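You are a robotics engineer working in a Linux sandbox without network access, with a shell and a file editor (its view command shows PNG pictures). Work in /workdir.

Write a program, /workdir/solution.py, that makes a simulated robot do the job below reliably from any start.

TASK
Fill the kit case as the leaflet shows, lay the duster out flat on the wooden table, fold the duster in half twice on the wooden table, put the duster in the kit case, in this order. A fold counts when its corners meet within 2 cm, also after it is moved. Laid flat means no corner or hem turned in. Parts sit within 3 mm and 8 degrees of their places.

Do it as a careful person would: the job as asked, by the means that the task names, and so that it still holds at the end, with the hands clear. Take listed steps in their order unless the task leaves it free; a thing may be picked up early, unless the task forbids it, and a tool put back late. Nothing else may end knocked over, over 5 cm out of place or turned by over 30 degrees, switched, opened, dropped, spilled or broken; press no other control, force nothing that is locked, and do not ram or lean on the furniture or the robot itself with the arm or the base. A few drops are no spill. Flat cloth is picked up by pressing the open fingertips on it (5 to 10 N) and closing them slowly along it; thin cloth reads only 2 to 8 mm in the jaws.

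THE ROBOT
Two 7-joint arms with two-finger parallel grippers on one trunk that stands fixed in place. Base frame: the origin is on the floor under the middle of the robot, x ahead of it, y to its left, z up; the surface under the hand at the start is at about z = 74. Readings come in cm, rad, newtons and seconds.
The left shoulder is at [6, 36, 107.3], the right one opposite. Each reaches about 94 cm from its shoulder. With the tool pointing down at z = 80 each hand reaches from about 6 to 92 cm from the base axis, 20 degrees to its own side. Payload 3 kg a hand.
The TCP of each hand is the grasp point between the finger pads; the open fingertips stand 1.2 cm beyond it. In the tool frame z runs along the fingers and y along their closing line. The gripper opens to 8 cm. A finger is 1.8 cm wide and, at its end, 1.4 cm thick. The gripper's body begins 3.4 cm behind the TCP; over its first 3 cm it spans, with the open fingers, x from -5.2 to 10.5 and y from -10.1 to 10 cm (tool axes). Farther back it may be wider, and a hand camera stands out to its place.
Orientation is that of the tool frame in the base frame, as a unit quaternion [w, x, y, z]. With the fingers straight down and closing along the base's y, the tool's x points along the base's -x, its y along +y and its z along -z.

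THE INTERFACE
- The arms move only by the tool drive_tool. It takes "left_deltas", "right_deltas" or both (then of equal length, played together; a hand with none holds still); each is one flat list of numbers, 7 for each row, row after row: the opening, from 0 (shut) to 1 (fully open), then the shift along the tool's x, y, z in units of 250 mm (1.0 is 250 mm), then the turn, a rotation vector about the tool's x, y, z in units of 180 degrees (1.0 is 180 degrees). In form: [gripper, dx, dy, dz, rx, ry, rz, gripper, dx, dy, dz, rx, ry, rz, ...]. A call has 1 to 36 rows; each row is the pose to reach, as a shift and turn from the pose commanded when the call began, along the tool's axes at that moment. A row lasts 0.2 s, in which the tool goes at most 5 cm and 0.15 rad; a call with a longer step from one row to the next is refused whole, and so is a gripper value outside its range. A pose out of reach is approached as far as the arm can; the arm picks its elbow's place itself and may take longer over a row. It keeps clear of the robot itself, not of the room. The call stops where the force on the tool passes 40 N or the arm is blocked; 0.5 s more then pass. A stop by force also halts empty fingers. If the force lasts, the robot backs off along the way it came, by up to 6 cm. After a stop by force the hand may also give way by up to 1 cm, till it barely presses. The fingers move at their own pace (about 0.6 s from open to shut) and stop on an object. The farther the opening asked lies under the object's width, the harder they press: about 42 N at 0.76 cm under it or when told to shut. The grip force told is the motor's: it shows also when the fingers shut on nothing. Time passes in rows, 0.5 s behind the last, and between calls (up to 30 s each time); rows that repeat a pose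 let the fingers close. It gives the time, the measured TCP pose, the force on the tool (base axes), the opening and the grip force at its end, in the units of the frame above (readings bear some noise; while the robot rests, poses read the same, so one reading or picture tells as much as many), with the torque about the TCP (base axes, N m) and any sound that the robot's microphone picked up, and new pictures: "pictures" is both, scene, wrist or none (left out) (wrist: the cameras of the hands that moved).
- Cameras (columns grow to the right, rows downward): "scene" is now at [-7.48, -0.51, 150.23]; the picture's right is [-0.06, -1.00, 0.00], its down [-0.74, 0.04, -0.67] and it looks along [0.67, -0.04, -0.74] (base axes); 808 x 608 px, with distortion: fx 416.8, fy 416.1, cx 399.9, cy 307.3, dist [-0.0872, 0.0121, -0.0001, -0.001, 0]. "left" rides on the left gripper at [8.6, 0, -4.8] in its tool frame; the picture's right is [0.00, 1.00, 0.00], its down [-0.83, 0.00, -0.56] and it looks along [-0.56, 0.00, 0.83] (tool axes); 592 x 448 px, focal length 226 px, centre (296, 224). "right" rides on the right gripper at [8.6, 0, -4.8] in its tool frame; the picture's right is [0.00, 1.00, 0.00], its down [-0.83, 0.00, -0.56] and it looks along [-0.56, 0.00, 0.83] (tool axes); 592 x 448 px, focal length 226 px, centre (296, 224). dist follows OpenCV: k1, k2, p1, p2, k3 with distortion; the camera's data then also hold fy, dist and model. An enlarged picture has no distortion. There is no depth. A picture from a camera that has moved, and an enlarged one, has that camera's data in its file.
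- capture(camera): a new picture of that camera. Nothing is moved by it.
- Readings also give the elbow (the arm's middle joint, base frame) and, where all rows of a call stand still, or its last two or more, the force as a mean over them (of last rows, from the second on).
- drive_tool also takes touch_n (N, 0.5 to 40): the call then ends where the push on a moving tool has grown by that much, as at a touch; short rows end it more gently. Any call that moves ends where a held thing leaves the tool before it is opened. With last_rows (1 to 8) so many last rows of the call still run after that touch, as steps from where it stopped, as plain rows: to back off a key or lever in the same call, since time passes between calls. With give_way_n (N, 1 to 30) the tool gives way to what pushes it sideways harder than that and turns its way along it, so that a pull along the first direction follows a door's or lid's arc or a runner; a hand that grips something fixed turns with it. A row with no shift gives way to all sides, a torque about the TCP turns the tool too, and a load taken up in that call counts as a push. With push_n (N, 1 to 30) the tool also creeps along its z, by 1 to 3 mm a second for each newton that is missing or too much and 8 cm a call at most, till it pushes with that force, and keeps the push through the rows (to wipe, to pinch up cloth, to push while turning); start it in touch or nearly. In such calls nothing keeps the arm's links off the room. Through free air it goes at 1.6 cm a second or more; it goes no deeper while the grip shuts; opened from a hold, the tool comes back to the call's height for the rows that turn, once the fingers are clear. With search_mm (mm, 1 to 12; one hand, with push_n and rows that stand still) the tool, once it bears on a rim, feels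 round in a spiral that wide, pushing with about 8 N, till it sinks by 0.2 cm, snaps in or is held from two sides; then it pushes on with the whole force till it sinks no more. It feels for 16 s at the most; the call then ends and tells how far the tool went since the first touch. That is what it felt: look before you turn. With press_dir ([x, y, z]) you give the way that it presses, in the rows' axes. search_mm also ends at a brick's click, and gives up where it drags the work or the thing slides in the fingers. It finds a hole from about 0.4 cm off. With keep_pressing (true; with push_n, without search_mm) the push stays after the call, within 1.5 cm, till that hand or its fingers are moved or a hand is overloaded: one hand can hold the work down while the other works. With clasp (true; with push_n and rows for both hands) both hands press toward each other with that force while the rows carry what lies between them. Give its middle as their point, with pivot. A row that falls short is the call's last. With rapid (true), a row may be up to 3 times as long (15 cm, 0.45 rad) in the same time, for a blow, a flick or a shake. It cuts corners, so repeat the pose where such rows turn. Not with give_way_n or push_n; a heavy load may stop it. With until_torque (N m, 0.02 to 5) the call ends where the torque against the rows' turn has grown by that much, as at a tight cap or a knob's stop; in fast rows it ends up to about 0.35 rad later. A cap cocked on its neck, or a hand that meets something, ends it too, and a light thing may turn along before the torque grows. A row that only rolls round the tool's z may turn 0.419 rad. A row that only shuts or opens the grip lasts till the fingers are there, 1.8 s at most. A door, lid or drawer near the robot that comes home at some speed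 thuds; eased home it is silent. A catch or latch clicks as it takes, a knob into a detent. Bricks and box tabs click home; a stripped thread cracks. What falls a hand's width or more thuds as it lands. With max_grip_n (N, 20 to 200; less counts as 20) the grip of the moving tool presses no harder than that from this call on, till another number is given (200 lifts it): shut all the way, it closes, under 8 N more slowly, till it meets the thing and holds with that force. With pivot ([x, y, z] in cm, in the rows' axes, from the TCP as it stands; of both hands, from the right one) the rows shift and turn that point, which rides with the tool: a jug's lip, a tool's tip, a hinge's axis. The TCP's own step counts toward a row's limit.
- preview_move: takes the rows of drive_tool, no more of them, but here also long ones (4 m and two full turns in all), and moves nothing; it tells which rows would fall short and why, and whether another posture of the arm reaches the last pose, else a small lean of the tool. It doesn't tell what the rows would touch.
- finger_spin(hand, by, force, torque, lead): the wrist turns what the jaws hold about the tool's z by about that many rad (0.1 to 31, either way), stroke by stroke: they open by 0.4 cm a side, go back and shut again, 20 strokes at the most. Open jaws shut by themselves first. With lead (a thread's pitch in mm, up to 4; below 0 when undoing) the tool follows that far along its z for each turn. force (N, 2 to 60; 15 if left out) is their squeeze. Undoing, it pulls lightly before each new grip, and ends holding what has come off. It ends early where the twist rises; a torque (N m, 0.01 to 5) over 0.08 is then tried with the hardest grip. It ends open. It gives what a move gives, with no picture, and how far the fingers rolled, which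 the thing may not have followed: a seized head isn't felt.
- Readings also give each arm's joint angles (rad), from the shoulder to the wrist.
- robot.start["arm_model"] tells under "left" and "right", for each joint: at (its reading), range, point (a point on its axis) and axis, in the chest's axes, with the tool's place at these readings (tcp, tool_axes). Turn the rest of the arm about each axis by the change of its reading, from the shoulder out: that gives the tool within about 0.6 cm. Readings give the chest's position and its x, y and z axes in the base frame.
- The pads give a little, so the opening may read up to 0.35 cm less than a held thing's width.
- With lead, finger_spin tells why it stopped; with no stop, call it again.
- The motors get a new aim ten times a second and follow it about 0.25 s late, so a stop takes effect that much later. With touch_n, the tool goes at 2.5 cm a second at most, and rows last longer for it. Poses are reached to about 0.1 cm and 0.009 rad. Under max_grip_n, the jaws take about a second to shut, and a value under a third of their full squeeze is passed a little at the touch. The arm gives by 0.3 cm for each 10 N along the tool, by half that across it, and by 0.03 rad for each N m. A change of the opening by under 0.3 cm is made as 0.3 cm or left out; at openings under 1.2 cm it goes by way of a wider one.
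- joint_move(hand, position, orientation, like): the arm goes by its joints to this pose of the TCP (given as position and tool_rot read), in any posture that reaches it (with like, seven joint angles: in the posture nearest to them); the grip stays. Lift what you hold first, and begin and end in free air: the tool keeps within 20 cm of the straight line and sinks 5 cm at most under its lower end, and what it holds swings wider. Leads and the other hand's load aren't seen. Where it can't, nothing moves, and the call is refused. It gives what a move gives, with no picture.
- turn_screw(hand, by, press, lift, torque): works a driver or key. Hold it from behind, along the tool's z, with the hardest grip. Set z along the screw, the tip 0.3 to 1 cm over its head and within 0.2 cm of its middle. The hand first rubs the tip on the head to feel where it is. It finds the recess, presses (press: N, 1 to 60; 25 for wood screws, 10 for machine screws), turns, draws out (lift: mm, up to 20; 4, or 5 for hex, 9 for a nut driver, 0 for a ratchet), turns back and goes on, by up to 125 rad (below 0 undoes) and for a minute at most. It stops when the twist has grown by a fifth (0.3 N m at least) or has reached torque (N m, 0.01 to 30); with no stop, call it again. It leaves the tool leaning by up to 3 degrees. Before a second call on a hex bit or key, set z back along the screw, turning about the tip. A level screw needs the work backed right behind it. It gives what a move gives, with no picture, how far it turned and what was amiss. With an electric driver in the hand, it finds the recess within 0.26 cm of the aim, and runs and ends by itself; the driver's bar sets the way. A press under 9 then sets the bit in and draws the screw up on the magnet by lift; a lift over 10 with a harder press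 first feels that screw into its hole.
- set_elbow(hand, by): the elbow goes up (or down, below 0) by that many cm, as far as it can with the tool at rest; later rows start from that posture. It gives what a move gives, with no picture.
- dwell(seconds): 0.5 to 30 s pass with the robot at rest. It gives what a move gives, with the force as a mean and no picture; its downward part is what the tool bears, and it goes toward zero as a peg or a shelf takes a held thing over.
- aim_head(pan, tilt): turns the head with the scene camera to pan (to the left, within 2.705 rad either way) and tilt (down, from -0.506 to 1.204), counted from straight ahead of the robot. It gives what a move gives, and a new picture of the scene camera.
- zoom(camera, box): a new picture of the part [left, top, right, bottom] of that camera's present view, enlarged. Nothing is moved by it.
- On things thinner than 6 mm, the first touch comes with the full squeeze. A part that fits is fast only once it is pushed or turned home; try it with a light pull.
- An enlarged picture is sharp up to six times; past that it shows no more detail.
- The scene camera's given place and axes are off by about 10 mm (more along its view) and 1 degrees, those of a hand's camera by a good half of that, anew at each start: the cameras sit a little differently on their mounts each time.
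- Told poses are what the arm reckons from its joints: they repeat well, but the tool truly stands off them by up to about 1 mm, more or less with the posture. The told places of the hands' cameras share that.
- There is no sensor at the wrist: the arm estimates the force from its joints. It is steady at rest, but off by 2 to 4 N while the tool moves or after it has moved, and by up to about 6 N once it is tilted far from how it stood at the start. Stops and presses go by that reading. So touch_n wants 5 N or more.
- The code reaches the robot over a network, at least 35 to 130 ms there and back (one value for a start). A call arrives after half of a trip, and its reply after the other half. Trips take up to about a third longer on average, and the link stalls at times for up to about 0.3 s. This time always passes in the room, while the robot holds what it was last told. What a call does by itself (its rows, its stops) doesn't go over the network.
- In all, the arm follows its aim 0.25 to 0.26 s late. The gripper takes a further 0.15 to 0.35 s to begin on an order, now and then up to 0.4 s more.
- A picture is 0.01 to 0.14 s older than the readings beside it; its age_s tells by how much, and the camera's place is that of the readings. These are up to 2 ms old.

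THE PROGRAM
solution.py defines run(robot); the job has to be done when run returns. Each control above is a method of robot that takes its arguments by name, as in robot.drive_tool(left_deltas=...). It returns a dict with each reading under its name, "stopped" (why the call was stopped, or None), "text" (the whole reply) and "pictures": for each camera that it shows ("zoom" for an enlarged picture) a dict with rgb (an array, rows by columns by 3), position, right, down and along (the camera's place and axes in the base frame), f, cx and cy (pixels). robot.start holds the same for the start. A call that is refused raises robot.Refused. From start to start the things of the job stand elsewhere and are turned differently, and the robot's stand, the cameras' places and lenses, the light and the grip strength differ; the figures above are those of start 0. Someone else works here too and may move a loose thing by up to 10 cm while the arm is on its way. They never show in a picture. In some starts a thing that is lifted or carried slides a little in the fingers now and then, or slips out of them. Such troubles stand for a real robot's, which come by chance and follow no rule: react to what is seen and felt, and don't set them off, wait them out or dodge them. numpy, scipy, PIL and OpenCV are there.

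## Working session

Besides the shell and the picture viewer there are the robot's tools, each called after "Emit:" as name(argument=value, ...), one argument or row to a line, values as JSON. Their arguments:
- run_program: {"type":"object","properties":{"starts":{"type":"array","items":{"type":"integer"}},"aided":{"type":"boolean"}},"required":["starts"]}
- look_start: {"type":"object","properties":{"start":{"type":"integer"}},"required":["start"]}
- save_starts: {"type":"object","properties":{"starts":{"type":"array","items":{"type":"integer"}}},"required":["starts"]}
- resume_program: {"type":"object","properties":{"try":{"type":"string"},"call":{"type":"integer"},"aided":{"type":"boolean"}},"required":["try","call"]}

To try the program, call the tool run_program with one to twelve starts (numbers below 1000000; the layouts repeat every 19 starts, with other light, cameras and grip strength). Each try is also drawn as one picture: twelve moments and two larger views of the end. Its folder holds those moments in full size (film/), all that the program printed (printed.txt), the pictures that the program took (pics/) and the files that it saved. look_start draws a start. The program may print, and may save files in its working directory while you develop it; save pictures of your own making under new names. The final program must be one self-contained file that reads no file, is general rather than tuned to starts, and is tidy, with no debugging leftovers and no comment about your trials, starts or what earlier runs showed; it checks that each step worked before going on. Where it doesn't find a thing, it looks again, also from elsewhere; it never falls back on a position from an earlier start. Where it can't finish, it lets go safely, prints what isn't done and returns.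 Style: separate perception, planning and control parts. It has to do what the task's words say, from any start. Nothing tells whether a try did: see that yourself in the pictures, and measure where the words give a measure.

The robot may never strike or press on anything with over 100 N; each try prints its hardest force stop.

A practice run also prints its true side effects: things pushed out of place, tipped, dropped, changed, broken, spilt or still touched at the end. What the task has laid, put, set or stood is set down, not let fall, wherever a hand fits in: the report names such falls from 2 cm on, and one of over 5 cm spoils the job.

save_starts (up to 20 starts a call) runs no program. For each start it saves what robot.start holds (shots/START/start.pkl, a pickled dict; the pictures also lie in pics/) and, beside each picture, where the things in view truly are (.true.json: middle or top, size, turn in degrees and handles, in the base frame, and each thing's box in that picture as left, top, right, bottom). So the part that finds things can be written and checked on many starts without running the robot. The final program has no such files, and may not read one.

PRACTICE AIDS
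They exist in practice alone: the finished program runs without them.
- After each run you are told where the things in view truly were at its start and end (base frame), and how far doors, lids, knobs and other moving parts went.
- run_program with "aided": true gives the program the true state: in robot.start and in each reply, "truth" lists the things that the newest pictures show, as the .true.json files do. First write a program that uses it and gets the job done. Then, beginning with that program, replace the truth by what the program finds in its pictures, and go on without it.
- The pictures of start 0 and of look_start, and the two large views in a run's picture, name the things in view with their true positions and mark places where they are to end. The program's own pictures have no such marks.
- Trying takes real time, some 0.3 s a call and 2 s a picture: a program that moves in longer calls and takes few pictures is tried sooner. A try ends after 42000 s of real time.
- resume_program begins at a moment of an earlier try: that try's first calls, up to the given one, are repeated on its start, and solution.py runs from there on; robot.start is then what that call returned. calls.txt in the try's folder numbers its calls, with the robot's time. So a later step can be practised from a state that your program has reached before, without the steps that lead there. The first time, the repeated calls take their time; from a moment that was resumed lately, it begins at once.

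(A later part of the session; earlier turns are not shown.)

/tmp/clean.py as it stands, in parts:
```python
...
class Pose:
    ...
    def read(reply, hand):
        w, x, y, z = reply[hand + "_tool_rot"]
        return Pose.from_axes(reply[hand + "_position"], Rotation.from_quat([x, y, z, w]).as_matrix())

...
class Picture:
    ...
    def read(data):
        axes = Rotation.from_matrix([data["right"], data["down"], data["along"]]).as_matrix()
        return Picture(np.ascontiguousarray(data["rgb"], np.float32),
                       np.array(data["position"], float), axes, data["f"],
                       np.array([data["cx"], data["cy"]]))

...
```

```bash
cd /workdir && python - <<'EOF'
import glob,os,re,collections
runs=collections.defaultdict(list)
for d in sorted(glob.glob('runs/*')):
    m=re.match(r'runs/(\d+)_start(\d+)',d)
    if m: runs[m[1]].append((int(m[2]),d))
for r,v in runs.items():
    d=v[0][1]
    try: lines=open(d+'/calls.txt').read().splitlines()
    except Exception: lines=['']
    print(r,[s for s,_ in v],len(lines),'|',lines[0][:70],'|',[f for f in os.listdir(d) if f not in('film','pics','film.png','calls.txt','printed.txt')][:3])
EOF
```

```text
002 [0] 12 | 1 3.4 s drive_tool | ['solution.py']
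003 [0] 11 | 1 3.2 s drive_tool | ['solution.py']
004 [0, 1, 3, 4] 18 | 1 3.0 s drive_tool | ['solution.py']
005 [0, 1, 13, 2, 3, 6, 7, 8] 42 | 1 1.3 s drive_tool | ['log.txt', 'solution.py', 'top_02_kite.png']
006 [3] 100 | 1 1.3 s drive_tool | ['log.txt', 'solution.py', 'top_01_end.png']
007 [0, 1, 15, 16, 17, 2, 3, 5, 7, 9] 25 | 1 3.6 s drive_tool | ['log.txt', 'solution.py', 'data.pkl']
008 [0, 1, 15, 16, 17, 2, 3, 5, 7, 9] 97 | 1 3.8 s drive_tool | ['log.txt', 'top_06_fold2.jpg', 'look01.pkl']
009 [0] 225 | 1 3.8 s drive_tool | ['top_08_shut.jpg', 'top_02_shut.jpg', 'top_05_half.jpg']
010 [0, 1, 11, 15, 16, 17, 18, 2, 3, 5, 7, 9] 133 | 1 3.8 s drive_tool | ['top_06_hem.jpg', 'log.txt', 'look01.pkl']
011 [0, 1, 15, 17, 18, 2, 3, 4, 5, 6, 7, 8] 237 | 1 3.8 s drive_tool | ['top_06_hem.jpg', 'look15.pkl', 'log.txt']
012 [6] 173 | 1 2.7 s drive_tool | ['top_02_straddle1.jpg', 'log.txt', 'top_11_creaseshut.jpg']
013 [6] 136 | 1 2.7 s drive_tool | ['log.txt', 'top_01_half.jpg', 'solution.py']
014 [18] 212 | 1 2.4 s drive_tool | ['log.txt', 'solution.py', 'top_07_scoop0.jpg']
015 [18] 203 | 1 2.4 s drive_tool | ['top_09_tray.jpg', 'log.txt', 'top_06_over.jpg']
016 [6] 127 | 1 2.7 s drive_tool | ['log.txt', 'solution.py', 'top_02_edge.jpg']
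017 [6] 154 | 1 2.7 s drive_tool | ['log.txt', 'top_06_turned.jpg', 'solution.py']
018 [6] 162 | 1 2.7 s drive_tool | ['log.txt', 'solution.py', 'top_02_open.jpg']
019 [0, 1, 13, 15, 17, 18, 2, 3, 4, 5, 6, 7] 322 | 1 0.1 s preview_move | ['top_17_drag.jpg', 'look15.pkl', 'log.txt']
020 [6] 190 | 1 0.1 s preview_move | ['log.txt', 'solution.py', 'top_02_mid.jpg']
021 [6] 181 | 1 0.1 s preview_move | ['log.txt', 'solution.py', 'top_02_mid.jpg']
022 [6] 176 | 1 0.1 s preview_move | ['log.txt', 'top_03_land.jpg', 'solution.py']
023 [6] 176 | 1 0.1 s preview_move | ['log.txt', 'solution.py']
024 [6] 221 | 1 0.1 s preview_move | ['top_05_half.jpg', 'log.txt', 'top_02_pinched.jpg']
025 [6] 216 | 1 0.1 s preview_move | ['top_07_s1.jpg', 'top_04_shut.jpg', 'log.txt']
026 [6] 199 | 1 0.1 s preview_move | ['top_09_fold2z.jpg', 'top_02_shut.jpg', 'log.txt']
027 [6] 204 | 1 0.1 s preview_move | ['top_09_fold2z.jpg', 'top_04_shut.jpg', 'log.txt']
028 [6] 211 | 1 0.1 s preview_move | ['top_01_start.jpg', 'top_07_start.jpg', 'log.txt']
029 [6] 201 | 1 0.1 s preview_move | ['top_09_fold2z.jpg', 'top_02_shut.jpg', 'log.txt']
030 [6] 227 | 1 0.1 s preview_move | ['top_01_start.jpg', 'top_07_start.jpg', 'log.txt']
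031 [6] 222 | 1 0.1 s preview_move | ['top_01_start.jpg', 'top_07_start.jpg', 'log.txt']
032 [6] 214 | 1 0.1 s preview_move | ['top_04_shut.jpg', 'log.txt', 'top_10_end.jpg']
033 [6] 245 | 1 0.1 s preview_move | ['log.txt', 'top_06_p-20_9_7.jpg', 'solution.py']
034 [6] 200 | 1 0.1 s preview_move | ['top_02_shut.jpg', 'log.txt', 'top_06_fold2.jpg']
035 [6] 206 | 1 0.1 s preview_move | ['top_09_fold2z.jpg', 'top_04_shut.jpg', 'log.txt']
036 [6] 208 | 1 0.1 s preview_move | ['top_04_shut.jpg', 'log.txt', 'solution.py']
037 [6] 251 | 1 0.1 s preview_move | ['top_18_hang.jpg', 'top_04_shut.jpg', 'log.txt']
038 [6] 199 | 1 0.1 s preview_move | ['top_08_shut.jpg', 'log.txt', 'top_07_before.jpg']
039 [6] 258 | 1 0.1 s preview_move | ['log.txt', 'top_10_laid.jpg', 'solution.py']
040 [6] 266 | 1 0.1 s preview_move | ['log.txt', 'top_10_over.jpg', 'solution.py']
041 [6] 269 | 1 0.1 s preview_move | ['log.txt', 'top_04_low.jpg', 'top_13_moved.jpg']
042 [6] 259 | 1 0.1 s preview_move | ['top_07_trayz.jpg', 'log.txt', 'solution.py']
043 [6] 265 | 1 0.1 s preview_move | ['top_07_pressed.jpg', 'log.txt', 'top_08_tray.jpg']
044 [6] 245 | 1 0.1 s preview_move | ['top_02_shut.jpg', 'log.txt', 'solution.py']
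045 [6] 271 | 1 0.1 s preview_move | ['log.txt', 'top_07_tray.jpg', 'top_04_open.jpg']
046 [6] 205 | 1 0.1 s preview_move | ['top_05_fold2.jpg', 'log.txt', 'solution.py']
047 [0, 1, 13, 15, 17, 18, 2, 3, 4, 5, 6, 7] 202 | 1 0.1 s preview_move | ['top_08_fold1.jpg', 'top_03_toward.jpg', 'log.txt']
048 [0, 15, 17, 2, 4, 5] 57 | 1 2.3 s drive_tool | ['log.txt', 'solution.py']
049 [1, 10, 14, 15, 16, 18, 2, 3, 5, 6, 7, 9] 170 | 1 0.1 s preview_move | ['log.txt', 'solution.py', 'shots.pkl']
050 [114, 115, 116, 117, 118, 119, 120, 121, 123, 127, 129, 132] 179 | 1 0.1 s preview_move | ['log.txt', 'solution.py', 'shots.pkl']
051 [118] 122 | 1 0.1 s preview_move | ['log.txt', 'solution.py', 'top_03_side.jpg']
052 [0, 1, 10, 11, 12, 15, 16, 4, 5, 8] 47 | 1 0.1 s preview_move | ['log.txt', 'solution.py', 'shots.pkl']
053 [0, 1, 12, 15, 17, 18, 2, 3, 5, 6, 7, 9] 246 | 1 0.1 s preview_move | ['top_03_toward.jpg', 'log.txt', 'top_08_toward.jpg']
054 [0, 1, 12, 15, 17, 18, 2, 3, 5, 6, 7, 9] 238 | 1 0.1 s preview_move | ['top_06_smooth.jpg', 'top_03_toward.jpg', 'log.txt']
055 [15] 106 | 1 0.1 s preview_move | ['log.txt', 'plat0.pkl', 'solution.py']
056 [3] 183 | 1 0.1 s preview_move | ['top_04_shut.jpg', 'log.txt', 'top_07_laid.jpg']
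057 [3] 179 | 1 0.1 s preview_move | ['top_04_shut.jpg', 'log.txt', 'top_06_open.jpg']
058 [15] 222 | 1 0.1 s preview_move | ['log.txt', 'solution.py', 'top_04_laid.jpg']
059 [15] 203 | 1 0.1 s preview_move | ['log.txt', 'top_10_end.jpg', 'top_06_lay2.jpg']
060 [15] 184 | 1 0.1 s preview_move | ['log.txt', 'solution.py', 'top_02_open.jpg']
061 [15] 184 | 1 0.1 s preview_move | ['log.txt', 'solution.py', 'top_02_open.jpg']
062 [15] 197 | 1 0.1 s preview_move | ['log.txt', 'top_04_pat.jpg', 'solution.py']
063 [15] 197 | 1 0.1 s preview_move | ['log.txt', 'solution.py', 'top_02_open.jpg']
064 [3] 157 | 1 0.1 s preview_move | ['log.txt', 'pin_00_r.jpg', 'look01.pkl']
065 [0, 1, 10, 11, 2, 3, 4, 5, 6, 7, 8, 9] 222 | 1 0.1 s preview_move | ['top_03_toward.jpg', 'log.txt', 'top_10_foldp.jpg']
066 [1, 11, 12, 13, 15, 17, 2, 3, 4, 5, 6, 8] 497 | 1 0.1 s preview_move | ['top_03_toward.jpg', 'look15.pkl', 'log.txt']
067 [0, 1, 10, 15, 2, 3, 4, 5, 6, 7, 8, 9] 458 | 1 0.1 s preview_move | ['top_03_toward.jpg', 'look15.pkl', 'log.txt']
068 [0, 1, 12, 15, 2, 3, 4, 5, 6, 7, 8, 9] 500 | 1 0.1 s preview_move | ['top_03_toward.jpg', 'look15.pkl', 'top_21_away.jpg']
069 [3] 184 | 1 0.1 s preview_move | ['log.txt', 'top_10_end.jpg', 'top_07_laid.jpg']
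070 [3] 188 | 1 0.1 s preview_move | ['log.txt', 'top_04_open.jpg', 'solution.py']
071 [3] 187 | 1 0.1 s preview_move | ['log.txt', 'top_04_open.jpg', 'solution.py']
072 [3] 187 | 1 0.1 s preview_move | ['log.txt', 'top_04_open.jpg', 'solution.py']
073 [15] 187 | 1 0.1 s preview_move | ['log.txt', 'look01.pkl', 'solution.py']
074 [3] 128 | 1 0.1 s preview_move | ['log.txt', 'look01.pkl', 'solution.py']
075 [3] 128 | 1 0.1 s preview_move | ['log.txt', 'look01.pkl', 'solution.py']
076 [3] 128 | 1 0.1 s preview_move | ['log.txt', 'look01.pkl', 'solution.py']
077 [190, 191, 192, 193, 195, 197, 198, 199, 202, 203, 205, 207] 627 | 1 0.1 s preview_move | ['top_03_toward.jpg', 'look15.pkl', 'log.txt']
078 [192] 413 | 1 0.1 s preview_move | ['top_08_pressed.jpg', 'log.txt', 'look01.pkl']
079 [192] 419 | 1 0.1 s preview_move | ['log.txt', 'look01.pkl', 'solution.py']
080 [0, 1, 11, 13, 15, 16, 18, 2, 3, 5, 7, 9] 381 | 1 0.1 s preview_move | ['log.txt', 'solution.py', 'shots.pkl']
081 [210, 211, 212, 213, 214, 215, 216, 217, 220, 222, 224, 226] 854 | 1 0.1 s preview_move | ['top_03_toward.jpg', 'log.txt', 'look01.pkl']
082 [228, 231, 233, 235, 237, 238, 240, 242, 243, 244, 245, 246] 903 | 1 0.1 s preview_move | ['top_06_smooth.jpg', 'look29.pkl', 'top_03_toward.jpg']
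083 [233] 57 | 1 0.1 s preview_move | ['solution.py']
084 [233] 37 | 1 0.1 s preview_move | ['solution.py']
085 [247, 249, 251, 252, 255, 256, 257, 259, 260, 261, 262, 264] 1426 | 1 0.1 s preview_move | ['look41.pkl', 'look29.pkl', 'top_17_drag.jpg']
086 [267, 269, 271, 272, 273, 275, 277, 279, 281, 282, 283, 284] 1389 | 1 0.1 s preview_move | ['top_06_smooth.jpg', 'look41.pkl', 'top_38_away.jpg']
087 [304, 305, 306, 308, 309, 311, 312, 313, 316, 317, 319, 321] 916 | 1 0.1 s preview_move | ['seek28.pkl', 'look29.pkl', 'top_03_toward.jpg']
088 [12, 13, 15, 17, 2, 21, 4, 5] 121 | 1 3.5 s drive_tool | ['log.txt', 'solution.py']
089 [400, 401, 402, 403, 404, 405, 406, 407, 408, 409, 410, 411] 5225 | 1 0.1 s preview_move | ['solution.py']
090 [404] 140 | 1 0.1 s preview_move | ['solution.py']
091 [410] 366 | 1 0.1 s preview_move | ['solution.py']
092 [410] 357 | 1 0.1 s preview_move | ['solution.py']
093 [410] 366 | 1 0.1 s preview_move | ['solution.py']
094 [410] 350 | 1 0.1 s preview_move | ['solution.py']
095 [410] 350 | 1 0.1 s preview_move | ['solution.py']
096 [412, 413, 414] 1560 | 1 0.1 s preview_move | ['solution.py']
```

```bash
cd /workdir && for r in 002_start0 003_start0; do echo "== $r: uses truth $(grep -c truth runs/$r/solution.py), $(wc -l < runs/$r/calls.txt) calls"; tail -1 runs/$r/calls.txt; done; ls -d runs/001* 2>/dev/null; cat src/*.py | cmp - solution.py && echo "solution.py is the clean build"
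```

```text
== 002_start0: uses truth 0, 12 calls
12 9.1 s preview_move
== 003_start0: uses truth 2, 11 calls
11 24.6 s drive_tool
solution.py is the clean build
```

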